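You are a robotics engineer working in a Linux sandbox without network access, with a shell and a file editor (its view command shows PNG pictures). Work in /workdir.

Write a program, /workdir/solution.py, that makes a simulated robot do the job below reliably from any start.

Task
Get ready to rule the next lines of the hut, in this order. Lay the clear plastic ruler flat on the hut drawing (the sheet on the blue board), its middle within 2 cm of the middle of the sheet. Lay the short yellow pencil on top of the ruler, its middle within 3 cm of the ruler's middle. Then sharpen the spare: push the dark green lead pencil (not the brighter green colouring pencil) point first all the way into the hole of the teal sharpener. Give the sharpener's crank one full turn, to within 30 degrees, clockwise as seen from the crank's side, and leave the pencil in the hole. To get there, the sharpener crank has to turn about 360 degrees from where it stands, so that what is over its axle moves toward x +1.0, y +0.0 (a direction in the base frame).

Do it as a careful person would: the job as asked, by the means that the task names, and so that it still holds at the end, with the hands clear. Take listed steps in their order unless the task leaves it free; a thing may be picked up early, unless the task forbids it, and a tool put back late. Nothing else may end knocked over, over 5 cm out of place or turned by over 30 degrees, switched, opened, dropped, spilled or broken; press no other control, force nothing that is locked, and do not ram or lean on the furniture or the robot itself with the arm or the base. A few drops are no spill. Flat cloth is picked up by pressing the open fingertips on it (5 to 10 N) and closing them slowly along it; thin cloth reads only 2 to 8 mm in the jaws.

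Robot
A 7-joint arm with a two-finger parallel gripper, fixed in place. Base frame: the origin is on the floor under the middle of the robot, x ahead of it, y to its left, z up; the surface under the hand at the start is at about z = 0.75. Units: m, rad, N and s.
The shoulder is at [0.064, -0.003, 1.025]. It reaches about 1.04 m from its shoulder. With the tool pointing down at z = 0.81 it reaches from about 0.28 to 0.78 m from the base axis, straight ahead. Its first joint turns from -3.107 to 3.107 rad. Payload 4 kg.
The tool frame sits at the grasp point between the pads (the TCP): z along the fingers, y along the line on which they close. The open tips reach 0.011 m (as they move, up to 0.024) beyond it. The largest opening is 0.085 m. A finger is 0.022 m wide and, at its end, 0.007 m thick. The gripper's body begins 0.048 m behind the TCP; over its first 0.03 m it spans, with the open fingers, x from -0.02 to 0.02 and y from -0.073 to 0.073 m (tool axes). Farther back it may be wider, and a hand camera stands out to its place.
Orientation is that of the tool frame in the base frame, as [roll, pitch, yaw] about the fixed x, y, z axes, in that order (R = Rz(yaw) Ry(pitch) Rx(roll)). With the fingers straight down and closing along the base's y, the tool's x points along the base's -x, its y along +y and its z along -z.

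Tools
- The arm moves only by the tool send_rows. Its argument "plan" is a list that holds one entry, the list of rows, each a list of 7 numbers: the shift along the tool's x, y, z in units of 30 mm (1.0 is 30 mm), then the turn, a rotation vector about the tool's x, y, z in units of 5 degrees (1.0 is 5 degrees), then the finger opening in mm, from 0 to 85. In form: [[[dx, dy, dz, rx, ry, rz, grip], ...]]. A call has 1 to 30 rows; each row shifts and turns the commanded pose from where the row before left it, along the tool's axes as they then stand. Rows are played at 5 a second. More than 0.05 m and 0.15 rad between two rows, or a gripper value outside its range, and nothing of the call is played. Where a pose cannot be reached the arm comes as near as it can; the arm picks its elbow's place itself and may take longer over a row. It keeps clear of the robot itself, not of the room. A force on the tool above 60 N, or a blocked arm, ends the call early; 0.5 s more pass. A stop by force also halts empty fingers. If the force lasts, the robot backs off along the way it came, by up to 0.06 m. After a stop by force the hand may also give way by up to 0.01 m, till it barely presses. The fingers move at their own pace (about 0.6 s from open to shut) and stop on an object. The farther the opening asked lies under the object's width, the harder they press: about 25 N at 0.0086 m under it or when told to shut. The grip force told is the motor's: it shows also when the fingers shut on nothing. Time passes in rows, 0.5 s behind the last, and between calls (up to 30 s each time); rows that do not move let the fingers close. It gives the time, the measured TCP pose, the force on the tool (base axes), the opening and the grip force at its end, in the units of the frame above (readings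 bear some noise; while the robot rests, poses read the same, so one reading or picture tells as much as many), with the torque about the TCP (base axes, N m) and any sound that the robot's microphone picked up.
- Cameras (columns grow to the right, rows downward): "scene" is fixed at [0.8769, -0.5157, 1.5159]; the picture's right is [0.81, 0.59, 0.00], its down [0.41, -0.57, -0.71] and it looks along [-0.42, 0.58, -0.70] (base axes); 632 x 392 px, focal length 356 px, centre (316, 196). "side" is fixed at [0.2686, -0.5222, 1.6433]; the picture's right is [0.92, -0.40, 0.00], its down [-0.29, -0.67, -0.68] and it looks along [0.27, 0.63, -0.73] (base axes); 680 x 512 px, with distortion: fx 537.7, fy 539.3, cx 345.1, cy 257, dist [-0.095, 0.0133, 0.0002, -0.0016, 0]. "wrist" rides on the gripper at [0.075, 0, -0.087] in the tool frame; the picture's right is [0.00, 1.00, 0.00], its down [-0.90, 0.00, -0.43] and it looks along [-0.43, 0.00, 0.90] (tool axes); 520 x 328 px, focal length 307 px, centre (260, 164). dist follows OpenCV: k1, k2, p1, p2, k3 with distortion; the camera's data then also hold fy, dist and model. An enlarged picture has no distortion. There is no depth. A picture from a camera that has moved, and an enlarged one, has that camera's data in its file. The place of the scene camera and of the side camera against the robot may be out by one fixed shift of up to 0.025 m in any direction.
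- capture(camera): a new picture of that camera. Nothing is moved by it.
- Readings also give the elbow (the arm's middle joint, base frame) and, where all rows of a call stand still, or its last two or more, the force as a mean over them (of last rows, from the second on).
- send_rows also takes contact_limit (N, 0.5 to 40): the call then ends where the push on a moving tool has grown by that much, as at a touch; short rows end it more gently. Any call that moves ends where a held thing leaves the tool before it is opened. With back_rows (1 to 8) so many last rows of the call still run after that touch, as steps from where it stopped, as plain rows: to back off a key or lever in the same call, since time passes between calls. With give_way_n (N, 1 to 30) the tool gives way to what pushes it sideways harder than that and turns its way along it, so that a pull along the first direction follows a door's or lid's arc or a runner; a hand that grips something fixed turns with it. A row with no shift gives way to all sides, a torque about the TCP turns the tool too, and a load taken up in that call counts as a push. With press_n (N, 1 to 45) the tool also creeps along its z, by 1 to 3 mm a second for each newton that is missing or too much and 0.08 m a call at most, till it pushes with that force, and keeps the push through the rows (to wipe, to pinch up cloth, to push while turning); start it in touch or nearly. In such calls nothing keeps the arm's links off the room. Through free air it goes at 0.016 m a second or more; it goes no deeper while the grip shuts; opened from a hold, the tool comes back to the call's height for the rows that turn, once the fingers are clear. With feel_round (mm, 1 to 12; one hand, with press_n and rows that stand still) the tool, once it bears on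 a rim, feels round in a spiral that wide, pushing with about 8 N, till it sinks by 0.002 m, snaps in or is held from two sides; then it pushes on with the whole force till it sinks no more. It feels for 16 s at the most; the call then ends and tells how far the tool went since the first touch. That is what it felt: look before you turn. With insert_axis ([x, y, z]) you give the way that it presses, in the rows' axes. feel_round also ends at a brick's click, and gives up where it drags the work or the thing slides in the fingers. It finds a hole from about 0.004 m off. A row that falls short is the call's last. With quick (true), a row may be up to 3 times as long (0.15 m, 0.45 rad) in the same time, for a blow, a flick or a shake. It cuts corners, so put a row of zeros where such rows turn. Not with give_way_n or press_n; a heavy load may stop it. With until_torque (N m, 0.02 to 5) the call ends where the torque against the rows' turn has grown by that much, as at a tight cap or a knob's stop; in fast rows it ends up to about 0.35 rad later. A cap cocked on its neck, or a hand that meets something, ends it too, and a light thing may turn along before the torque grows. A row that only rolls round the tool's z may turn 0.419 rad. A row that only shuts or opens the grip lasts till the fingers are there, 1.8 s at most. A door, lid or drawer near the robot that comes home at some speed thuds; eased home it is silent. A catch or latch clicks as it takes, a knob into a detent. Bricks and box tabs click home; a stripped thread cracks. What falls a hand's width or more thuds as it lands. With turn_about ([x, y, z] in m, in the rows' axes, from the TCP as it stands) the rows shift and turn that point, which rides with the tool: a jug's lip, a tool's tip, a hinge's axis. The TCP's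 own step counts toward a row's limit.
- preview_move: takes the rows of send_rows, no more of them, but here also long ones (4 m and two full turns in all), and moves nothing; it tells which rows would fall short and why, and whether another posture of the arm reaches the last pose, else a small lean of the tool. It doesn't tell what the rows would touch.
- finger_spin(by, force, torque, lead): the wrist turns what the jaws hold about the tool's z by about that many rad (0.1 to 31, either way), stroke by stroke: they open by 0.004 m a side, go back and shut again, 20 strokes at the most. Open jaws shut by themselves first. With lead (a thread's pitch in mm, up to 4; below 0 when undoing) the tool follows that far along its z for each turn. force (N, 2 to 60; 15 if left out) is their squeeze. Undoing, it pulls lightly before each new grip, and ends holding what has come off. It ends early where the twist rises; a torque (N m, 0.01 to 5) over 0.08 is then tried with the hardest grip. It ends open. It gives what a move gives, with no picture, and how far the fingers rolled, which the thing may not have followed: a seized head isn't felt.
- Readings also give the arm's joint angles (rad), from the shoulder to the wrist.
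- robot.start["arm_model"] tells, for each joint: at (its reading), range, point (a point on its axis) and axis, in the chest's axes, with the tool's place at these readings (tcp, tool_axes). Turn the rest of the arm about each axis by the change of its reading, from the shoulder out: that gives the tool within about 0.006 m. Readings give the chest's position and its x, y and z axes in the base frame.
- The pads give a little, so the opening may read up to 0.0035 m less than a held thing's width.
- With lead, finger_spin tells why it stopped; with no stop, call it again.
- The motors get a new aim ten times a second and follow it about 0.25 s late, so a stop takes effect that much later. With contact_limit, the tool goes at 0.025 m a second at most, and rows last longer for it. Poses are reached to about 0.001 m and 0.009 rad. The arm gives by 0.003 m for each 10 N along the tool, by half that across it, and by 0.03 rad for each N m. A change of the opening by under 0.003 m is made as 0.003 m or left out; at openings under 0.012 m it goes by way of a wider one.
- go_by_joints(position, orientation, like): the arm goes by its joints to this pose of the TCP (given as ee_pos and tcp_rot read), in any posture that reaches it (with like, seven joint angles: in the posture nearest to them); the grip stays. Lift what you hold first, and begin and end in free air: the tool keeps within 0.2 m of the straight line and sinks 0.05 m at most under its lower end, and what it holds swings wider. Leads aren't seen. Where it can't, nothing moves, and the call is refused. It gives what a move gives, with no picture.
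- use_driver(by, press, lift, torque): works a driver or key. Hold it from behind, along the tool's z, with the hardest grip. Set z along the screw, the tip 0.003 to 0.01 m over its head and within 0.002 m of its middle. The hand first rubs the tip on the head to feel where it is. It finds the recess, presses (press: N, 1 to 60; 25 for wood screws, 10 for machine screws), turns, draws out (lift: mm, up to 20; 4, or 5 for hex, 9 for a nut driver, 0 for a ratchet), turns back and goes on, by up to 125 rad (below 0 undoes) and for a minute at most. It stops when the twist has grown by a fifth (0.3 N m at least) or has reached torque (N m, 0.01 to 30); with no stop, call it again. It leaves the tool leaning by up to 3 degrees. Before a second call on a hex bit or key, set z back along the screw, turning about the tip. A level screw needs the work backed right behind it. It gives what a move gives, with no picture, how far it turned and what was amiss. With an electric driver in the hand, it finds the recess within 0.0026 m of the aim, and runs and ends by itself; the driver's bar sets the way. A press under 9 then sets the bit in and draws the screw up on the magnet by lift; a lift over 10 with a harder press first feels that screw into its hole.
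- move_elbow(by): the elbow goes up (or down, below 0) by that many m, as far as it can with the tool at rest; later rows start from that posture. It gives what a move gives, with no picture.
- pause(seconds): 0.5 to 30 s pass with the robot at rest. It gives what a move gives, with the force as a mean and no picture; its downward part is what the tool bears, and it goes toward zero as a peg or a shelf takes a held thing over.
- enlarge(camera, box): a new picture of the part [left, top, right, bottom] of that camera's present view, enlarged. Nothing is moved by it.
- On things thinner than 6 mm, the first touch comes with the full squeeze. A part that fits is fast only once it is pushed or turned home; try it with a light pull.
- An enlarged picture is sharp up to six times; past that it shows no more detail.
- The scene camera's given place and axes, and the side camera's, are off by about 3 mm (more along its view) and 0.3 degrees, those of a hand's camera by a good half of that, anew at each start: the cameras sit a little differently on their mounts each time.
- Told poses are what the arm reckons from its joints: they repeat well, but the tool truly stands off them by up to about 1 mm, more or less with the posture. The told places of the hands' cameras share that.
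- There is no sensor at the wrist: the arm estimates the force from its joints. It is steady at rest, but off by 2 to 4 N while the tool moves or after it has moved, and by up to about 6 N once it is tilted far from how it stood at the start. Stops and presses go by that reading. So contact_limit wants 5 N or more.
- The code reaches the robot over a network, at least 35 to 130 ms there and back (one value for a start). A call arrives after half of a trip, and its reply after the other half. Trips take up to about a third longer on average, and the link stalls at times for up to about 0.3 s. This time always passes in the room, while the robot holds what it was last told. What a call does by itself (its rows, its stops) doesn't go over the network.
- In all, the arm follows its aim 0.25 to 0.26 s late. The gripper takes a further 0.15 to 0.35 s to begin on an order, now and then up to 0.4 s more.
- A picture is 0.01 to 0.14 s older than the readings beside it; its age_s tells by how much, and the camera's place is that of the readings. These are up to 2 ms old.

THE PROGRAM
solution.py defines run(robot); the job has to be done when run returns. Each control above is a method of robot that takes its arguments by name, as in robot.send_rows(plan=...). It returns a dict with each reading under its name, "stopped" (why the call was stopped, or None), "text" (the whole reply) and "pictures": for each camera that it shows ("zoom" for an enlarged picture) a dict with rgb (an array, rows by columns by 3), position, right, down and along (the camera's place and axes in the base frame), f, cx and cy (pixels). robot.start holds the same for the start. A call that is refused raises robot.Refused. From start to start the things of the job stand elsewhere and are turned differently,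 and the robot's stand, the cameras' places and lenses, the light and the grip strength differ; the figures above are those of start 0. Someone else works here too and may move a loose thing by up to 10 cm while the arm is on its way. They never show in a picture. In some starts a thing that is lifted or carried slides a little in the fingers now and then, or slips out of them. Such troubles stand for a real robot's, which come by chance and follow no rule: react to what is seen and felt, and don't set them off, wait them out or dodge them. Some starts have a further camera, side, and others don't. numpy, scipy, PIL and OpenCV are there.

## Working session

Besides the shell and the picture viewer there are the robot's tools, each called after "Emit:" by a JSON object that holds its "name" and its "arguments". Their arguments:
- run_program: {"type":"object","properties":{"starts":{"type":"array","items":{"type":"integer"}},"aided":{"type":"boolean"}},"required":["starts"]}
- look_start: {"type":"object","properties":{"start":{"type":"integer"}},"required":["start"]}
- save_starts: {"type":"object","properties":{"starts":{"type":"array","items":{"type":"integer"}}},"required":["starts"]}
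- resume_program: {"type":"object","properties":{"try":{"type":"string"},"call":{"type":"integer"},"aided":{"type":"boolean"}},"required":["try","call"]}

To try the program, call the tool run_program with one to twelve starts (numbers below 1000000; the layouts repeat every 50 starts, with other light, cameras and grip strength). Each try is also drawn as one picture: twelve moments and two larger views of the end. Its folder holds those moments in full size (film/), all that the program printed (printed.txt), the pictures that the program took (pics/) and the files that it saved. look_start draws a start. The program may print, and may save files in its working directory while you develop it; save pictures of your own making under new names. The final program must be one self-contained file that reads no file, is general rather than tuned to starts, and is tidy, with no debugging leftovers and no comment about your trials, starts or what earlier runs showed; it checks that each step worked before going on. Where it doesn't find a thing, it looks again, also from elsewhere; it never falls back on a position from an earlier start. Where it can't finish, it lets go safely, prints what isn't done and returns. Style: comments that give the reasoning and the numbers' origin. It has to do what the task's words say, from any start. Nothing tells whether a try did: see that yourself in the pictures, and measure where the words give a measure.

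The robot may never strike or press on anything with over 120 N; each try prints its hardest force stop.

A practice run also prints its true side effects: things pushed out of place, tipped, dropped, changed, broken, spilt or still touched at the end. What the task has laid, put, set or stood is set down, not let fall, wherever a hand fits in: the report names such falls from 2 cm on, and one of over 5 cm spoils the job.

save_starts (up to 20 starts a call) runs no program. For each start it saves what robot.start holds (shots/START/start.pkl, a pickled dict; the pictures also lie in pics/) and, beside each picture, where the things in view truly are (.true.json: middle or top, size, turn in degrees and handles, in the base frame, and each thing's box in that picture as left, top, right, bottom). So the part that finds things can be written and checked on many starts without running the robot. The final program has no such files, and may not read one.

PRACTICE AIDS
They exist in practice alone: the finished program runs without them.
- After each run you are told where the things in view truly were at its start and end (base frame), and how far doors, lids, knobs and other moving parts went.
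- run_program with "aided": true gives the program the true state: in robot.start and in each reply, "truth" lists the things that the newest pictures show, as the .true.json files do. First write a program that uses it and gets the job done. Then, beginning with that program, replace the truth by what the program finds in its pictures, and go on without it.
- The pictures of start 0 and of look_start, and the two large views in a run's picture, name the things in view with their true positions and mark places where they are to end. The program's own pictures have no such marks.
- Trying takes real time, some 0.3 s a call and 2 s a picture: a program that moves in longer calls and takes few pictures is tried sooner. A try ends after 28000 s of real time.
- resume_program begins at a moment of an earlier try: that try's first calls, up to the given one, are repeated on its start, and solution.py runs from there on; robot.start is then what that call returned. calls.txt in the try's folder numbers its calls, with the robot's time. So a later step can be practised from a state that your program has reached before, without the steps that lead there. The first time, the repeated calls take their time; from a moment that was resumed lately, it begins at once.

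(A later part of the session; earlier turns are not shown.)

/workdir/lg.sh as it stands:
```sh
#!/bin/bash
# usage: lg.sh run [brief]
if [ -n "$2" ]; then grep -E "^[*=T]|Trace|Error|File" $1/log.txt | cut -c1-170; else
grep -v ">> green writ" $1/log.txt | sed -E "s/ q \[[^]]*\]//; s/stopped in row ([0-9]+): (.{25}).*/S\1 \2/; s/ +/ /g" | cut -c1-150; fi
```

Emit:
{"name": "run_program", "arguments": {"starts": [310,311,312,313,314,315,316,317,318,319,320,321]}}

```text
start 310: the program ran to its end; ended at 265 s after 160 calls; force stops 0; side effects: none; picture: runs/039_start310/film.png
truly, at the start (base frame, m): clear ruler middle [0.388, 0.383, 0.751], turned 0.0 degrees; green writing pad top [0.61, 0.498, 0.763], turned -90.0 degrees; short yellow pencil middle [0.306, 0.295, 0.754], turned -90.0 degrees; green soft lead pencil middle [0.333, -0.016, 0.754], turned 63.0 degrees; hole of the pencil sharpener top [0.6, -0.196, 0.824], turned -90.0 degrees; sharpener crank middle [0.6, -0.247, 0.8], turned to 0.0 degrees (shut 0.0, open 360.0); long set square middle [0.549, -0.066, 0.751], turned -86.0 degrees
truly, at the end (base frame, m): clear ruler middle [0.602, 0.501, 0.764], turned 1.0 degrees; green writing pad top [0.61, 0.498, 0.763], turned -90.0 degrees; short yellow pencil middle [0.605, 0.501, 0.768], turned 1.0 degrees; green soft lead pencil middle [0.6, -0.121, 0.821], turned -90.0 degrees; hole of the pencil sharpener top [0.6, -0.196, 0.824], turned -90.0 degrees; sharpener crank middle [0.599, -0.247, 0.8], turned to 362.3 degrees (shut 0.0, open 360.0); long set square middle [0.549, -0.066, 0.751], turned -86.0 degrees; shavings drawer middle [0.6, -0.186, 0.768], slid to 0.0 (shut 0.0, open 0.05); even-sided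 set square middle [0.633, 0.064, 0.751], turned -86.0 degrees; green wax crayon middle [0.783, -0.086, 0.759], turned 0.0 degrees; red wax crayon middle [0.783, -0.04, 0.759], turned -2.0 degrees; yellow wax crayon middle [0.787, -0.063, 0.759], turned 2.0 degrees; blue wax crayon middle [0.787, -0.109, 0.759], turned -2.0 degrees; brown wax crayon middle [0.783, -0.132, 0.759], turned 2.0 degrees; orange crayon tray middle [0.785, -0.1, 0.757], turned -90.0 degrees; pink wax crayon middle [0.787, -0.155, 0.759], turned 0.0 degrees
truly, parts that move: sharpener crank turns from 0 (shut) to 360 (open) degrees: 0 at the start, -2 to 362.4 on the way, 362.3 at the end; ink pad lid turns from 0 (shut) to 170 (open) degrees: 170 at the start, 170 to 170 on the way, 170 at the end; shavings drawer slides from 0 (shut) to 50 (open) mm: 0 at the start, 0 to 0 on the way, 0 at the end; lamp shade turns from -50 (shut) to 50 (open) degrees: -0 at the start, -0 to -0 on the way, -0 at the end
Done.

start 311: the program ran to its end; ended at 255 s after 148 calls; force stops 0; side effects: none; picture: runs/039_start311/film.png
truly, at the start (base frame, m): clear ruler middle [0.466, 0.342, 0.751], turned 0.0 degrees; green writing pad top [0.66, 0.548, 0.763], turned -90.0 degrees; short yellow pencil middle [0.288, 0.554, 0.754], turned -90.0 degrees; green soft lead pencil middle [0.338, 0.071, 0.754], turned 81.0 degrees; hole of the pencil sharpener top [0.65, -0.146, 0.824], turned -90.0 degrees; sharpener crank middle [0.65, -0.197, 0.8], turned to 0.0 degrees (shut 0.0, open 360.0); long set square middle [0.599, -0.016, 0.751], turned -86.0 degrees; shavings drawer middle [0.65, -0.136, 0.768], slid to 0.0 (shut 0.0, open 0.05); even-sided set square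 middle [0.683, 0.114, 0.751], turned -86.0 degrees
truly, at the end (base frame, m): clear ruler middle [0.653, 0.553, 0.764], turned 0.0 degrees; green writing pad top [0.66, 0.548, 0.763], turned -90.0 degrees; short yellow pencil middle [0.65, 0.552, 0.768], turned 180.0 degrees; green soft lead pencil middle [0.65, -0.071, 0.821], turned -90.0 degrees; hole of the pencil sharpener top [0.65, -0.146, 0.824], turned -90.0 degrees; sharpener crank middle [0.647, -0.197, 0.8], turned to 366.7 degrees (shut 0.0, open 360.0); long set square middle [0.599, -0.016, 0.751], turned -86.0 degrees; shavings drawer middle [0.65, -0.136, 0.768], slid to 0.0 (shut 0.0, open 0.05); even-sided set square middle [0.683, 0.114, 0.751], turned -86.0 degrees; green wax crayon middle [0.833, -0.036, 0.759], turned 0.0 degrees; red wax crayon middle [0.833, 0.01, 0.759], turned -2.0 degrees; yellow wax crayon middle [0.837, -0.013, 0.759], turned 2.0 degrees; brown wax crayon middle [0.833, -0.082, 0.759], turned 2.0 degrees; blue wax crayon middle [0.837, -0.059, 0.759], turned -2.0 degrees; orange crayon tray middle [0.835, -0.05, 0.757], turned -90.0 degrees; pink wax crayon middle [0.837, -0.105, 0.759], turned 0.0 degrees
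truly, parts that move: sharpener crank turns from 0 (shut) to 360 (open) degrees: 0 at the start, 0 to 366.8 on the way, 366.7 at the end; shavings drawer slides from 0 (shut) to 50 (open) mm: 0 at the start, 0 to 0 on the way, 0 at the end; ink pad lid turns from 0 (shut) to 170 (open) degrees: 170 at the start, 170 to 170 on the way, 170 at the end; lamp shade turns from -50 (shut) to 50 (open) degrees: -0 at the start, -0 to -0 on the way, -0 at the end
Done.

start 312: the program ran to its end; ended at 254 s after 148 calls; force stops 0; side effects: none; picture: runs/039_start312/film.png
truly, at the start (base frame, m): clear ruler middle [0.605, -0.035, 0.751], turned -45.0 degrees; green writing pad top [0.924, -0.008, 0.763], turned -135.0 degrees; short yellow pencil middle [0.87, 0.241, 0.754], turned -135.0 degrees; green soft lead pencil middle [0.417, -0.163, 0.754], turned 137.0 degrees; hole of the pencil sharpener top [0.427, -0.492, 0.824], turned -135.0 degrees; sharpener crank middle [0.391, -0.528, 0.8], turned to 0.0 degrees (shut 0.0, open 360.0); long set square middle [0.483, -0.364, 0.751], turned -131.0 degrees; white eraser middle [0.689, -0.131, 0.756], turned -110.0 degrees; even-sided set square middle [0.635, -0.331, 0.751], turned -131.0 degrees
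truly, at the end (base frame, m): clear ruler middle [0.926, -0.004, 0.764], turned -1.0 degrees; green writing pad top [0.924, -0.008, 0.763], turned -135.0 degrees; short yellow pencil middle [0.92, -0.002, 0.768], turned 179.0 degrees; green soft lead pencil middle [0.48, -0.438, 0.821], turned -134.0 degrees; hole of the pencil sharpener top [0.427, -0.492, 0.824], turned -135.0 degrees; sharpener crank middle [0.39, -0.527, 0.8], turned to 365.0 degrees (shut 0.0, open 360.0); long set square middle [0.483, -0.364, 0.751], turned -131.0 degrees; shavings drawer middle [0.434, -0.485, 0.768], slid to 0.0 (shut 0.0, open 0.05); even-sided set square middle [0.635, -0.331, 0.751], turned -131.0 degrees; green wax crayon middle [0.634, -0.544, 0.759], turned -45.0 degrees; brown wax crayon middle [0.602, -0.576, 0.759], turned -43.0 degrees; blue wax crayon middle [0.621, -0.563, 0.759], turned -47.0 degrees; red wax crayon middle [0.667, -0.511, 0.759], turned -47.0 degrees; yellow wax crayon middle [0.653, -0.53, 0.759], turned -43.0 degrees; orange crayon tray middle [0.626, -0.555, 0.757], turned -135.0 degrees; pink wax crayon middle [0.588, -0.595, 0.759], turned -45.0 degrees
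truly, parts that move: sharpener crank turns from 0 (shut) to 360 (open) degrees: 0 at the start, 0 to 365 on the way, 365 at the end; shavings drawer slides from 0 (shut) to 50 (open) mm: 0 at the start, 0 to 0 on the way, 0 at the end; lamp shade turns from -50 (shut) to 50 (open) degrees: -0 at the start, -0 to -0 on the way, -0 at the end; ink pad lid turns from 0 (shut) to 170 (open) degrees: 170 at the start, 170 to 170 on the way, 170 at the end; watercolour box lid turns from 0 (shut) to 115 (open) degrees: 115 at the start, 115 to 115 on the way, 115 at the end
Done.

start 313: the program ran to its end; ended at 225 s after 134 calls; force stops 0; side effects: none; picture: runs/039_start313/film.png
truly, at the start (base frame, m): clear ruler middle [0.311, 0.396, 0.751], turned 0.0 degrees; green writing pad top [0.66, 0.548, 0.763], turned -90.0 degrees; short yellow pencil middle [0.284, 0.5, 0.754], turned -90.0 degrees; green soft lead pencil middle [0.466, 0.32, 0.754], turned 68.0 degrees; hole of the pencil sharpener top [0.65, -0.146, 0.824], turned -90.0 degrees; sharpener crank middle [0.65, -0.197, 0.8], turned to 0.0 degrees (shut 0.0, open 360.0); long set square middle [0.599, -0.016, 0.751], turned -86.0 degrees; shavings drawer middle [0.65, -0.136, 0.768], slid to 0.0 (shut 0.0, open 0.05); even-sided set square middle [0.683, 0.114, 0.751], turned -86.0 degrees; white eraser middle [0.58, 0.295, 0.756], turned -65.0 degrees; green wax crayon middle [0.833, -0.036, 0.759], turned 0.0 degrees; red wax crayon middle [0.833, 0.01, 0.759], turned -2.0 degrees; protractor middle [0.686, 0.247, 0.751], turned -98.0 degrees; yellow wax crayon middle [0.837, -0.013, 0.759], turned 2.0 degrees; brown wax crayon middle [0.833, -0.082, 0.759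], turned 2.0 degrees; blue wax crayon middle [0.837, -0.059, 0.759], turned -2.0 degrees
truly, at the end (base frame, m): clear ruler middle [0.653, 0.547, 0.764], turned 0.0 degrees; green writing pad top [0.66, 0.548, 0.763], turned -90.0 degrees; short yellow pencil middle [0.648, 0.55, 0.768], turned 178.0 degrees; green soft lead pencil middle [0.649, -0.071, 0.821], turned -89.0 degrees; hole of the pencil sharpener top [0.65, -0.146, 0.824], turned -90.0 degrees; sharpener crank middle [0.648, -0.197, 0.8], turned to 365.0 degrees (shut 0.0, open 360.0); long set square middle [0.599, -0.016, 0.751], turned -86.0 degrees; shavings drawer middle [0.65, -0.136, 0.768], slid to 0.0 (shut 0.0, open 0.05); even-sided set square middle [0.683, 0.114, 0.751], turned -86.0 degrees; green wax crayon middle [0.833, -0.036, 0.759], turned 0.0 degrees; red wax crayon middle [0.833, 0.01, 0.759], turned -2.0 degrees; brown wax crayon middle [0.833, -0.082, 0.759], turned 2.0 degrees; yellow wax crayon middle [0.837, -0.013, 0.759], turned 2.0 degrees; blue wax crayon middle [0.837, -0.059, 0.759], turned -2.0 degrees; orange crayon tray middle [0.835, -0.05, 0.757], turned -90.0 degrees; pink wax crayon middle [0.837, -0.105, 0.759], turned 0.0 degrees
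truly, parts that move: sharpener crank turns from 0 (shut) to 360 (open) degrees: 0 at the start, 0 to 365 on the way, 365 at the end; shavings drawer slides from 0 (shut) to 50 (open) mm: 0 at the start, 0 to 0 on the way, 0 at the end; ink pad lid turns from 0 (shut) to 170 (open) degrees: 170 at the start, 170 to 170 on the way, 170 at the end; lamp shade turns from -50 (shut) to 50 (open) degrees: -0 at the start, -0 to -0 on the way, -0 at the end
Done.

start 314: the program ran to its end; ended at 237 s after 146 calls; force stops 0; side effects: none; picture: runs/039_start314/film.png
truly, at the start (base frame, m): clear ruler middle [0.368, 0.37, 0.751], turned 0.0 degrees; green writing pad top [0.66, 0.548, 0.763], turned -90.0 degrees; short yellow pencil middle [0.398, 0.58, 0.754], turned -90.0 degrees; green soft lead pencil middle [0.4, 0.19, 0.754], turned -18.0 degrees; hole of the pencil sharpener top [0.65, -0.146, 0.824], turned -90.0 degrees; sharpener crank middle [0.65, -0.197, 0.8], turned to 0.0 degrees (shut 0.0, open 360.0); white eraser middle [0.58, 0.295, 0.756], turned -65.0 degrees
truly, at the end (base frame, m): clear ruler middle [0.653, 0.541, 0.764], turned 2.0 degrees; green writing pad top [0.66, 0.548, 0.763], turned -90.0 degrees; short yellow pencil middle [0.653, 0.545, 0.768], turned -177.0 degrees; green soft lead pencil middle [0.65, -0.071, 0.821], turned -90.0 degrees; hole of the pencil sharpener top [0.65, -0.146, 0.824], turned -90.0 degrees; sharpener crank middle [0.65, -0.197, 0.8], turned to 360.1 degrees (shut 0.0, open 360.0); long set square middle [0.599, -0.016, 0.751], turned -86.0 degrees; shavings drawer middle [0.65, -0.136, 0.768], slid to 0.0 (shut 0.0, open 0.05); even-sided set square middle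 [0.683, 0.115, 0.751], turned -86.0 degrees; green wax crayon middle [0.833, -0.036, 0.759], turned 0.0 degrees; red wax crayon middle [0.833, 0.01, 0.759], turned -2.0 degrees; brown wax crayon middle [0.833, -0.082, 0.759], turned 2.0 degrees; yellow wax crayon middle [0.837, -0.013, 0.759], turned 2.0 degrees; blue wax crayon middle [0.837, -0.059, 0.759], turned -2.0 degrees; orange crayon tray middle [0.835, -0.05, 0.757], turned -90.0 degrees; pink wax crayon middle [0.837, -0.105, 0.759], turned 0.0 degrees
truly, parts that move: sharpener crank turns from 0 (shut) to 360 (open) degrees: 0 at the start, -3.9 to 360.2 on the way, 360.1 at the end; shavings drawer slides from 0 (shut) to 50 (open) mm: 0 at the start, 0 to 0 on the way, 0 at the end; ink pad lid turns from 0 (shut) to 170 (open) degrees: 170 at the start, 170 to 170 on the way, 170 at the end; lamp shade turns from -50 (shut) to 50 (open) degrees: -0 at the start, -0 to -0 on the way, -0 at the end
Done.

start 315: the program ran to its end; ended at 254 s after 143 calls; force stops 0; side effects: none; picture: runs/039_start315/film.png
truly, at the start (base frame, m): clear ruler middle [0.423, 0.378, 0.751], turned 0.0 degrees; green writing pad top [0.66, 0.498, 0.763], turned -90.0 degrees; short yellow pencil middle [0.27, 0.628, 0.754], turned -90.0 degrees; green soft lead pencil middle [0.481, 0.091, 0.754], turned -114.0 degrees; hole of the pencil sharpener top [0.65, -0.196, 0.824], turned -90.0 degrees; sharpener crank middle [0.65, -0.247, 0.8], turned to 0.0 degrees (shut 0.0, open 360.0); long set square middle [0.599, -0.066, 0.751], turned -86.0 degrees; shavings drawer middle [0.65, -0.186, 0.768], slid to 0.0 (shut 0.0, open 0.05); even-sided set square middle [0.683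, 0.065, 0.751], turned -86.0 degrees
truly, at the end (base frame, m): clear ruler middle [0.653, 0.502, 0.764], turned 0.0 degrees; green writing pad top [0.66, 0.498, 0.763], turned -90.0 degrees; short yellow pencil middle [0.652, 0.503, 0.768], turned 180.0 degrees; green soft lead pencil middle [0.651, -0.121, 0.821], turned -91.0 degrees; hole of the pencil sharpener top [0.65, -0.196, 0.824], turned -90.0 degrees; sharpener crank middle [0.649, -0.247, 0.8], turned to 362.1 degrees (shut 0.0, open 360.0); long set square middle [0.599, -0.066, 0.751], turned -86.0 degrees; shavings drawer middle [0.65, -0.186, 0.768], slid to 0.0 (shut 0.0, open 0.05); even-sided set square middle [0.683, 0.065, 0.751], turned -86.0 degrees; green wax crayon middle [0.833, -0.086, 0.759], turned 0.0 degrees; red wax crayon middle [0.833, -0.04, 0.759], turned -2.0 degrees; yellow wax crayon middle [0.837, -0.063, 0.759], turned 2.0 degrees; blue wax crayon middle [0.837, -0.109, 0.759], turned -2.0 degrees; brown wax crayon middle [0.833, -0.132, 0.759], turned 2.0 degrees; orange crayon tray middle [0.835, -0.1, 0.757], turned -90.0 degrees; pink wax crayon middle [0.837, -0.155, 0.759], turned 0.0 degrees
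truly, parts that move: sharpener crank turns from 0 (shut) to 360 (open) degrees: 0 at the start, -4.3 to 362.1 on the way, 362.1 at the end; shavings drawer slides from 0 (shut) to 50 (open) mm: 0 at the start, 0 to 0 on the way, 0 at the end; lamp shade turns from -50 (shut) to 50 (open) degrees: -0 at the start, -0 to -0 on the way, -0 at the end; ink pad lid turns from 0 (shut) to 170 (open) degrees: 170 at the start, 170 to 170 on the way, 170 at the end
Done.

start 316: the program ran to its end; ended at 248 s after 152 calls; force stops 0; side effects: none; picture: runs/039_start316/film.png
truly, at the start (base frame, m): clear ruler middle [0.321, 0.069, 0.751], turned 0.0 degrees; green writing pad top [0.61, 0.398, 0.763], turned -90.0 degrees; short yellow pencil middle [0.289, 0.56, 0.754], turned -90.0 degrees; green soft lead pencil middle [0.458, 0.045, 0.754], turned -61.0 degrees; hole of the pencil sharpener top [0.6, -0.296, 0.824], turned -90.0 degrees; sharpener crank middle [0.6, -0.347, 0.8], turned to 0.0 degrees (shut 0.0, open 360.0); white eraser middle [0.53, 0.145, 0.756], turned -65.0 degrees; lamp shade middle [0.634, 0.442, 1.272], turned to -0.0 degrees (shut -50.0, open 50.0); drawing of the hut middle [0.605, 0.4, 0.763], its own corners [[0.71, 0.252, 0.763], [0.71, 0.549, 0.763], [0.5, 0.548, 0.763], [0.5, 0.251, 0.763]], 100% lying open; green writing pad middle [0.61, 0.398, 0.761], turned 93.0 degrees; blue lap board middle [0.618, 0.399, 0.755], turned 91.0 degrees; protractor middle [0.636, 0.097, 0.751], turned -98.0 degrees; even-sided set square middle [0.633, -0.035, 0.751], turned -86.0 degrees
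truly, at the end (base frame, m): clear ruler middle [0.606, 0.4, 0.764], turned 0.0 degrees; green writing pad top [0.61, 0.398, 0.763], turned -90.0 degrees; short yellow pencil middle [0.604, 0.401, 0.768], turned -180.0 degrees; green soft lead pencil middle [0.6, -0.221, 0.821], turned -90.0 degrees; hole of the pencil sharpener top [0.6, -0.296, 0.824], turned -90.0 degrees; sharpener crank middle [0.598, -0.347, 0.8], turned to 364.3 degrees (shut 0.0, open 360.0); long set square middle [0.549, -0.166, 0.751], turned -86.0 degrees; shavings drawer middle [0.6, -0.286, 0.768], slid to 0.0 (shut 0.0, open 0.05); even-sided set square middle [0.633, -0.035, 0.751], turned -86.0 degrees; green wax crayon middle [0.783, -0.186, 0.759], turned 0.0 degrees; red wax crayon middle [0.783, -0.14, 0.759], turned -2.0 degrees; yellow wax crayon middle [0.787, -0.163, 0.759], turned 2.0 degrees; blue wax crayon middle [0.787, -0.209, 0.759], turned -2.0 degrees; brown wax crayon middle [0.783, -0.232, 0.759], turned 2.0 degrees; orange crayon tray middle [0.785, -0.2, 0.757], turned -90.0 degrees; pink wax crayon middle [0.787, -0.255, 0.759], turned 0.0 degrees
truly, parts that move: sharpener crank turns from 0 (shut) to 360 (open) degrees: 0 at the start, 0 to 364.3 on the way, 364.3 at the end; lamp shade turns from -50 (shut) to 50 (open) degrees: -0 at the start, -0 to -0 on the way, -0 at the end; shavings drawer slides from 0 (shut) to 50 (open) mm: 0 at the start, 0 to 0 on the way, 0 at the end; ink pad lid turns from 0 (shut) to 170 (open) degrees: 170 at the start, 170 to 170 on the way, 170 at the end
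Done.

start 317: the program ran to its end; ended at 551 s after 363 calls; force stops 0; side effects: none; picture: runs/039_start317/film.png
truly, at the start (base frame, m): clear ruler middle [0.304, 0.088, 0.751], turned 0.0 degrees; green writing pad top [0.61, 0.448, 0.763], turned -90.0 degrees; short yellow pencil middle [0.404, 0.551, 0.754], turned -90.0 degrees; green soft lead pencil middle [0.425, -0.184, 0.754], turned -93.0 degrees; hole of the pencil sharpener top [0.6, -0.246, 0.824], turned -90.0 degrees; sharpener crank middle [0.6, -0.297, 0.8], turned to 0.0 degrees (shut 0.0, open 360.0); long set square middle [0.549, -0.116, 0.751], turned -86.0 degrees; shavings drawer middle [0.6, -0.236, 0.768], slid to 0.0 (shut 0.0, open 0.05); even-sided set square middle [0.633, 0.015, 0.751], turned -86.0 degrees
truly, at the end (base frame, m): clear ruler middle [0.604, 0.452, 0.764], turned 0.0 degrees; green writing pad top [0.61, 0.448, 0.763], turned -90.0 degrees; short yellow pencil middle [0.606, 0.452, 0.768], turned -180.0 degrees; green soft lead pencil middle [0.6, -0.171, 0.821], turned -91.0 degrees; hole of the pencil sharpener top [0.6, -0.246, 0.824], turned -90.0 degrees; sharpener crank middle [0.598, -0.297, 0.8], turned to 363.8 degrees (shut 0.0, open 360.0); long set square middle [0.549, -0.116, 0.751], turned -86.0 degrees; shavings drawer middle [0.6, -0.236, 0.768], slid to 0.0 (shut 0.0, open 0.05); even-sided set square middle [0.633, 0.015, 0.751], turned -86.0 degrees; green wax crayon middle [0.783, -0.136, 0.759], turned 0.0 degrees; red wax crayon middle [0.783, -0.09, 0.759], turned -2.0 degrees; yellow wax crayon middle [0.787, -0.113, 0.759], turned 2.0 degrees; blue wax crayon middle [0.787, -0.159, 0.759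], turned -2.0 degrees; brown wax crayon middle [0.783, -0.182, 0.759], turned 2.0 degrees; orange crayon tray middle [0.785, -0.15, 0.757], turned -90.0 degrees; pink wax crayon middle [0.787, -0.205, 0.759], turned 0.0 degrees
truly, parts that move: sharpener crank turns from 0 (shut) to 360 (open) degrees: 0 at the start, -3.2 to 363.8 on the way, 363.8 at the end; shavings drawer slides from 0 (shut) to 50 (open) mm: 0 at the start, 0 to 0 on the way, 0 at the end; lamp shade turns from -50 (shut) to 50 (open) degrees: -0 at the start, -0 to -0 on the way, -0 at the end; ink pad lid turns from 0 (shut) to 170 (open) degrees: 170 at the start, 170 to 170 on the way, 170 at the end; watercolour box lid turns from 0 (shut) to 115 (open) degrees: 115 at the start, 115 to 115 on the way, 115 at the end
Done.

start 318: the program ran to its end; ended at 252 s after 145 calls; force stops 0; side effects: none; picture: runs/039_start318/film.png
truly, at the start (base frame, m): clear ruler middle [0.39, 0.457, 0.751], turned 0.0 degrees; green writing pad top [0.61, 0.498, 0.763], turned -90.0 degrees; short yellow pencil middle [0.263, 0.656, 0.754], turned -90.0 degrees; green soft lead pencil middle [0.425, 0.17, 0.754], turned 19.0 degrees; hole of the pencil sharpener top [0.6, -0.196, 0.824], turned -90.0 degrees; sharpener crank middle [0.6, -0.247, 0.8], turned to 0.0 degrees (shut 0.0, open 360.0); white eraser middle [0.53, 0.245, 0.756], turned -65.0 degrees; drawing of the hut middle [0.605, 0.5, 0.763], its own corners [[0.71, 0.352, 0.763], [0.71, 0.649, 0.763], [0.5, 0.648, 0.763], [0.5, 0.351, 0.763]], 100% lying open; lamp shade middle [0.634, 0.542, 1.272], turned to -0.0 degrees (shut -50.0, open 50.0); green writing pad middle [0.61, 0.498, 0.761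], turned 93.0 degrees; blue lap board middle [0.618, 0.499, 0.755], turned 91.0 degrees; protractor middle [0.636, 0.197, 0.751], turned -98.0 degrees
truly, at the end (base frame, m): clear ruler middle [0.605, 0.498, 0.764], turned -1.0 degrees; green writing pad top [0.61, 0.498, 0.763], turned -90.0 degrees; short yellow pencil middle [0.6, 0.501, 0.768], turned 179.0 degrees; green soft lead pencil middle [0.599, -0.121, 0.821], turned -89.0 degrees; hole of the pencil sharpener top [0.6, -0.196, 0.824], turned -90.0 degrees; sharpener crank middle [0.598, -0.247, 0.8], turned to 363.9 degrees (shut 0.0, open 360.0); long set square middle [0.549, -0.066, 0.751], turned -86.0 degrees; shavings drawer middle [0.6, -0.186, 0.768], slid to 0.0 (shut 0.0, open 0.05); even-sided set square middle [0.633, 0.065, 0.751], turned -86.0 degrees; green wax crayon middle [0.783, -0.086, 0.759], turned 0.0 degrees; red wax crayon middle [0.783, -0.04, 0.759], turned -2.0 degrees; yellow wax crayon middle [0.787, -0.063, 0.759], turned 2.0 degrees; blue wax crayon middle [0.787, -0.109, 0.759], turned -2.0 degrees; brown wax crayon middle [0.783, -0.132, 0.759], turned 2.0 degrees; orange crayon tray middle [0.785, -0.1, 0.757], turned -90.0 degrees; pink wax crayon middle [0.787, -0.155, 0.759], turned 0.0 degrees
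truly, parts that move: sharpener crank turns from 0 (shut) to 360 (open) degrees: 0 at the start, -0.4 to 364 on the way, 363.9 at the end; lamp shade turns from -50 (shut) to 50 (open) degrees: -0 at the start, -0 to -0 on the way, -0 at the end; shavings drawer slides from 0 (shut) to 50 (open) mm: 0 at the start, 0 to 0 on the way, 0 at the end; ink pad lid turns from 0 (shut) to 170 (open) degrees: 170 at the start, 170 to 170 on the way, 170 at the end
Done.

start 319: the program ran to its end; ended at 220 s after 136 calls; force stops 0; side effects: none; picture: runs/039_start319/film.png
truly, at the start (base frame, m): clear ruler middle [0.259, 0.599, 0.751], turned 0.0 degrees; green writing pad top [0.61, 0.548, 0.763], turned -90.0 degrees; short yellow pencil middle [0.444, 0.464, 0.754], turned -90.0 degrees; green soft lead pencil middle [0.324, 0.07, 0.754], turned 76.0 degrees; hole of the pencil sharpener top [0.6, -0.146, 0.824], turned -90.0 degrees; sharpener crank middle [0.6, -0.197, 0.8], turned to 0.0 degrees (shut 0.0, open 360.0); white eraser middle [0.53, 0.295, 0.756], turned -65.0 degrees; lamp shade middle [0.634, 0.592, 1.272], turned to -0.0 degrees (shut -50.0, open 50.0)
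truly, at the end (base frame, m): clear ruler middle [0.608, 0.548, 0.764], turned 0.0 degrees; green writing pad top [0.61, 0.548, 0.763], turned -90.0 degrees; short yellow pencil middle [0.615, 0.548, 0.768], turned 2.0 degrees; green soft lead pencil middle [0.6, -0.071, 0.821], turned -91.0 degrees; hole of the pencil sharpener top [0.6, -0.146, 0.824], turned -90.0 degrees; sharpener crank middle [0.599, -0.197, 0.8], turned to 362.4 degrees (shut 0.0, open 360.0); long set square middle [0.549, -0.016, 0.751], turned -86.0 degrees; shavings drawer middle [0.6, -0.136, 0.768], slid to 0.0 (shut 0.0, open 0.05); even-sided set square middle [0.633, 0.114, 0.751], turned -86.0 degrees; green wax crayon middle [0.783, -0.036, 0.759], turned 0.0 degrees; red wax crayon middle [0.783, 0.01, 0.759], turned -2.0 degrees; brown wax crayon middle [0.783, -0.082, 0.759], turned 2.0 degrees; yellow wax crayon middle [0.787, -0.013, 0.759], turned 2.0 degrees; blue wax crayon middle [0.787, -0.059, 0.759], turned -2.0 degrees; orange crayon tray middle [0.785, -0.05, 0.757], turned -90.0 degrees; pink wax crayon middle [0.787, -0.105, 0.759], turned 0.0 degrees
truly, parts that move: sharpener crank turns from 0 (shut) to 360 (open) degrees: 0 at the start, 0 to 362.5 on the way, 362.4 at the end; lamp shade turns from -50 (shut) to 50 (open) degrees: -0 at the start, -0 to -0 on the way, -0 at the end; shavings drawer slides from 0 (shut) to 50 (open) mm: 0 at the start, 0 to 0 on the way, 0 at the end; ink pad lid turns from 0 (shut) to 170 (open) degrees: 170 at the start, 170 to 170 on the way, 170 at the end
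Done.

start 320: the program ran to its end; ended at 247 s after 150 calls; force stops 0; side effects: none; picture: runs/039_start320/film.png
truly, at the start (base frame, m): clear ruler middle [0.375, 0.627, 0.751], turned 0.0 degrees; green writing pad top [0.66, 0.548, 0.763], turned -90.0 degrees; short yellow pencil middle [0.457, 0.352, 0.754], turned -90.0 degrees; green soft lead pencil middle [0.369, 0.054, 0.754], turned 72.0 degrees; hole of the pencil sharpener top [0.65, -0.146, 0.824], turned -90.0 degrees; sharpener crank middle [0.65, -0.197, 0.8], turned to 0.0 degrees (shut 0.0, open 360.0); white eraser middle [0.58, 0.295, 0.756], turned -65.0 degrees
truly, at the end (base frame, m): clear ruler middle [0.655, 0.549, 0.764], turned 1.0 degrees; green writing pad top [0.66, 0.548, 0.763], turned -90.0 degrees; short yellow pencil middle [0.652, 0.551, 0.768], turned 179.0 degrees; green soft lead pencil middle [0.65, -0.071, 0.821], turned -90.0 degrees; hole of the pencil sharpener top [0.65, -0.146, 0.824], turned -90.0 degrees; sharpener crank middle [0.649, -0.197, 0.8], turned to 363.1 degrees (shut 0.0, open 360.0); long set square middle [0.599, -0.016, 0.751], turned -86.0 degrees; shavings drawer middle [0.65, -0.136, 0.768], slid to 0.0 (shut 0.0, open 0.05); even-sided set square middle [0.683, 0.114, 0.751], turned -86.0 degrees; green wax crayon middle [0.833, -0.036, 0.759], turned 0.0 degrees; red wax crayon middle [0.833, 0.01, 0.759], turned -2.0 degrees; yellow wax crayon middle [0.837, -0.013, 0.759], turned 2.0 degrees; brown wax crayon middle [0.833, -0.082, 0.759], turned 2.0 degrees; blue wax crayon middle [0.837, -0.059, 0.759], turned -2.0 degrees; orange crayon tray middle [0.835, -0.05, 0.757], turned -90.0 degrees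; pink wax crayon middle [0.837, -0.105, 0.759], turned 0.0 degrees
truly, parts that move: sharpener crank turns from 0 (shut) to 360 (open) degrees: 0 at the start, 0 to 363.1 on the way, 363.1 at the end; shavings drawer slides from 0 (shut) to 50 (open) mm: 0 at the start, 0 to 0 on the way, 0 at the end; ink pad lid turns from 0 (shut) to 170 (open) degrees: 170 at the start, 170 to 170 on the way, 170 at the end; lamp shade turns from -50 (shut) to 50 (open) degrees: -0 at the start, -0 to -0 on the way, -0 at the end
Done.

start 321: the program ran to its end; ended at 307 s after 187 calls; force stops 0; side effects: none; picture: runs/039_start321/film.png
truly, at the start (base frame, m): clear ruler middle [0.313, 0.172, 0.751], turned 0.0 degrees; green writing pad top [0.66, 0.498, 0.763], turned -90.0 degrees; short yellow pencil middle [0.352, 0.49, 0.754], turned -90.0 degrees; green soft lead pencil middle [0.429, -0.123, 0.754], turned 161.0 degrees; hole of the pencil sharpener top [0.65, -0.196, 0.824], turned -90.0 degrees; sharpener crank middle [0.65, -0.247, 0.8], turned to 0.0 degrees (shut 0.0, open 360.0); long set square middle [0.599, -0.066, 0.751], turned -86.0 degrees
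truly, at the end (base frame, m): clear ruler middle [0.655, 0.502, 0.764], turned 1.0 degrees; green writing pad top [0.66, 0.498, 0.763], turned -90.0 degrees; short yellow pencil middle [0.66, 0.503, 0.768], turned -1.0 degrees; green soft lead pencil middle [0.65, -0.121, 0.821], turned -90.0 degrees; hole of the pencil sharpener top [0.65, -0.196, 0.824], turned -90.0 degrees; sharpener crank middle [0.649, -0.247, 0.8], turned to 362.4 degrees (shut 0.0, open 360.0); long set square middle [0.599, -0.066, 0.751], turned -86.0 degrees; shavings drawer middle [0.65, -0.186, 0.768], slid to 0.0 (shut 0.0, open 0.05); even-sided set square middle [0.683, 0.064, 0.751], turned -86.0 degrees; green wax crayon middle [0.833, -0.086, 0.759], turned 0.0 degrees; red wax crayon middle [0.833, -0.04, 0.759], turned -2.0 degrees; yellow wax crayon middle [0.837, -0.063, 0.759], turned 2.0 degrees; blue wax crayon middle [0.837, -0.109, 0.759], turned -2.0 degrees; brown wax crayon middle [0.833, -0.132, 0.759], turned 2.0 degrees; orange crayon tray middle [0.835, -0.1, 0.757], turned -90.0 degrees; pink wax crayon middle [0.837, -0.155, 0.759], turned 0.0 degrees
truly, parts that move: sharpener crank turns from 0 (shut) to 360 (open) degrees: 0 at the start, -0.4 to 362.4 on the way, 362.4 at the end; shavings drawer slides from 0 (shut) to 50 (open) mm: 0 at the start, 0 to 0 on the way, 0 at the end; right table drawer slides from 0 (shut) to 320 (open) mm: 0 at the start, 0 to 0 on the way, 0 at the end; ink pad lid turns from 0 (shut) to 170 (open) degrees: 170 at the start, 170 to 170 on the way, 170 at the end
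Done.
```

```bash
cd /workdir; python br.py runs/039*
```

```text
039_start310 survey sh measure sh ru slide !!36:it is no longer where it was ru slide ru slide ru carry ru sh ye take ye out=None@102 gr take out=-49 turn turn ru sh ye out=-50
039_start311 survey sh measure sh ru slide ru slide ru carry ru sh ye take ye out=None@96 gr take out=-49 turn turn ru sh ye out=-49
039_start312 survey sh measure sh ru slide ru slide ru carry ru sh ye take ye out=None@98 gr take out=-50 turn turn ru sh ye out=-50
039_start313 survey sh measure sh ru slide ru carry ru sh ye take ye out=None@83 gr take out=-49 turn turn ru sh ye out=-49
039_start314 survey sh measure sh ru slide !!36:it is no longer where it was ru slide ru slide ru carry ru sh ye take ye out=None@99 gr take out=-49 turn turn ru sh ye out=-49
039_start315 survey sh measure sh ru slide ru slide ru carry ru sh ye take ye out=None@92 gr take out=-49 turn turn ru sh ye out=-50
039_start316 survey sh measure sh ru slide !!36:it is no longer where it was ru slide ru slide ru carry ru sh ye take ye out=None@102 gr take out=-49 turn turn ru sh ye out=-49
039_start317 survey sh measure sh ru slide ru slide ru slide ru slide ru slide ru slide ru slide ru slide ru slide ru slide ru slide ru slide ru slide ru slide ru slide ru slide ru slide ru slide ru slide ru slide ru slide ru slide ru@231(0.93 [0, 0]) carry ru sh ye take ye out=None@273 gr take !!302:the pencil does not go into the  out=None@307 measure sh gr take out=-49 turn turn ru sh ye out=-49
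039_start318 survey sh measure sh ru slide ru slide ru carry ru sh ye take ye out=None@96 gr take out=-49 turn turn ru sh ye out=-49
039_start319 survey sh measure sh ru slide ru carry ru sh ye take ye out=None@83 gr take out=-49 turn turn ru sh ye out=-49
039_start320 survey sh measure sh ru slide ru carry ru sh ye take STOP73:row 5: the held thing left the too !!73:it slipped out of the fingers ye take ye out=None@97 gr take out=-50 turn turn ru sh ye out=-49
039_start321 survey sh measure sh ru slide ru carry ru sh ye take STOP73:row 8: the held thing left the too !!73:it slipped out of the fingers ye take STOP87:row 18: the held thing left the to !!87:it slipped out of the fingers ye take ye out=None@113 gr take STOP129:row 24: the held thing left the to !!129:it slipped out of the fingers out=None@134 gr take out=-49 turn turn ru sh ye out=-49
```

```bash
cd /workdir; grep -E "= find ruler|press=7|TROUBLE" runs/039_start317/log.txt | cut -c1-150 | grep -v " send 2 " | head -50; cat seg.sh; ./seg.sh runs/039_start317 282 312 | cut -c1-170
```

```text
= find ruler [0.3039 0.0874 0.751 ] -1.0 doubt 0.56
  39 68s send 7 press=7 [0.3015 0.0206 0.7755] F [1 1 8] w 8.1 q [-0.   0.5 -0.1  2.5  0.3  0.2 -0.4] 
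= find ruler [0.2887 0.031  0.751 ] 1.5 doubt 0.56
  48 82s send 14 press=7 [ 0.2716 -0.0899  0.7764] F [0 2 7] w 8.4 q [-0.5  0.5 -0.1  2.4  0.4  0.3  0. ] 
= find ruler [ 0.2471 -0.0735  0.751 ] -1.0 doubt 0.71
  57 96s send 13 press=7 [ 0.275  -0.2022  0.7759] F [1 2 7] w 8.7 q [-0.9  0.6 -0.2  2.3  0.4  0.4  0.3] 
= find ruler [ 0.2366 -0.1821  0.751 ] -14.0 doubt 0.68
  66 110s send 8 press=7 [ 0.2719 -0.2638  0.7754] F [2 2 7] w 7.7 q [-1.   0.6 -0.2  2.2  0.3  0.4  0.4] 
= find ruler [ 0.2286 -0.2445  0.751 ] -10.5 doubt 0.74
  75 123s send 4 press=7 [ 0.3022 -0.2573  0.7754] F [-2  0  7] w 8.4 q [-1.   0.6 -0.2  2.2  0.3  0.4  0.4] 
= find ruler [ 0.2538 -0.2495  0.751 ] -11.5 doubt 0.57
  84 135s send 4 press=7 [ 0.2694 -0.25    0.7756] F [ 2 -1  8] w 8.4 q [-1.   0.6 -0.2  2.2  0.3  0.3  0.4] 
= find ruler [ 0.2286 -0.2418  0.751 ] -10.0 doubt 0.74
  93 148s send 4 press=7 [ 0.303  -0.254   0.7756] F [-1  1  6] w 8.1 q [-0.9  0.6 -0.2  2.2  0.2  0.4  0.4] 
= find ruler [ 0.2553 -0.2455  0.751 ] -10.0 doubt 0.59
  102 160s send 3 press=7 [ 0.2705 -0.2531  0.7756] F [3 1 9] w 8.1 q [-1.   0.6 -0.1  2.2  0.2  0.3  0.5] 
= find ruler [ 0.2298 -0.2454  0.751 ] -10.0 doubt 0.74
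  111 173s send 4 press=7 [ 0.3022 -0.2436  0.7756] F [-1 -1  7] w 8.7 q [-0.9  0.6 -0.1  2.2  0.2  0.4  0.4] 
= find ruler [ 0.2535 -0.2387  0.751 ] -10.5 doubt 0.58
  120 185s send 4 press=7 [ 0.2691 -0.2606  0.7756] F [1 1 5] w 7.1 q [-1.   0.6 -0.1  2.2  0.2  0.4  0.6] 
= find ruler [ 0.2298 -0.2492  0.751 ] -10.0 doubt 0.74
  129 198s send 4 press=7 [ 0.2969 -0.2384  0.7754] F [-2 -3  6] w 8.4 q [-0.8  0.6 -0.1  2.2  0.1  0.4  0.5] 
= find ruler [ 0.2506 -0.2343  0.751 ] -9.0 doubt 0.69
  138 211s send 4 press=7 [ 0.2711 -0.2599  0.7755] F [3 0 8] w 8.1 q [-0.9  0.6 -0.1  2.2  0.1  0.4  0.7] 
= find ruler [ 0.2315 -0.2499  0.751 ] -10.0 doubt 0.73
  147 224s send 4 press=7 [ 0.3003 -0.2437  0.7755] F [-2 -1  6] w 8.1 q [-0.8  0.6 -0.   2.2  0.   0.4  0.6] 
= find ruler [ 0.254  -0.2393  0.751 ] -11.0 doubt 0.57
  156 236s send 3 press=7 [ 0.2701 -0.257   0.7753] F [ 3  0 10] w 8.7 q [-0.9  0.6 -0.   2.2 -0.   0.3  0.7] 
= find ruler [ 0.2291 -0.2457  0.751 ] -9.5 doubt 0.73
  165 249s send 3 press=7 [ 0.303  -0.2529  0.7754] F [-2 -1  8] w 7.7 q [-0.8  0.6  0.   2.2 -0.   0.4  0.7] 
= find ruler [ 0.2575 -0.2462  0.751 ] -9.5 doubt 0.57
  174 262s send 4 press=7 [ 0.2687 -0.2542  0.7753] F [ 1  0 10] w 7.7 q [-0.9  0.6  0.   2.2 -0.   0.3  0.8] 
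= find ruler [ 0.2296 -0.249   0.751 ] -8.5 doubt 0.67
  183 275s send 3 press=7 [ 0.3031 -0.2557  0.7754] F [-2 -1  6] w 8.1 q [-0.8  0.6  0.1  2.2 -0.1  0.4  0.7] 
= find ruler [ 0.2512 -0.2488  0.751 ] -11.0 doubt 0.59
  192 288s send 4 press=7 [ 0.2715 -0.2395  0.7755] F [ 2 -2  7] w 8.4 q [-0.8  0.5  0.1  2.3 -0.1  0.3  0.8] 
= find ruler [ 0.2302 -0.2339  0.751 ] -8.5 doubt 0.73
  201 301s send 4 press=7 [ 0.2743 -0.2727  0.7756] F [1 1 7] w 8.7 q [-0.9  0.6  0.1  2.2 -0.1  0.4  0.9] 
= find ruler [ 0.2312 -0.2598  0.751 ] -11.5 doubt 0.67
  210 314s send 4 press=7 [ 0.2733 -0.2359  0.7756] F [ 0 -1  6] w 7.7 q [-0.8  0.5  0.1  2.3 -0.2  0.3  0.8] 
= find ruler [ 0.2301 -0.2329  0.751 ] -7.5 doubt 0.76
  219 327s send 4 press=7 [ 0.2761 -0.2703  0.7756] F [1 1 5] w 8.7 q [-0.8  0.6  0.1  2.2 -0.1  0.4  0.9] 
= find ruler [ 0.2313 -0.2587  0.751 ] -12.5 doubt 0.67
  228 339s send 3 press=7 [ 0.2729 -0.2959  0.7754] F [1 3 8] w 8.1 q [-0.9  0.6  0.1  2.1 -0.2  0.4  0.9] 
= find ruler [ 0.2276 -0.2813  0.751 ] -12.5 doubt 0.93
= find ruler [0.6048 0.4505 0.764 ] -0.5 doubt 0.57
TROUBLE the pencil does not go into the hole
= find ruler [0.6048 0.452  0.764 ] -1.0 doubt 0.39
#!/bin/bash
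# seg.sh run from to : log between calls
./lg.sh runs/$1 | awk -v a=$2 -v b=$3 '/^ [0-9]+ /{n=$1} n>=a && n<=b' | cut -c1-${4:-125}grep: runs/runs/039_start317/log.txt: No such file or directory
```

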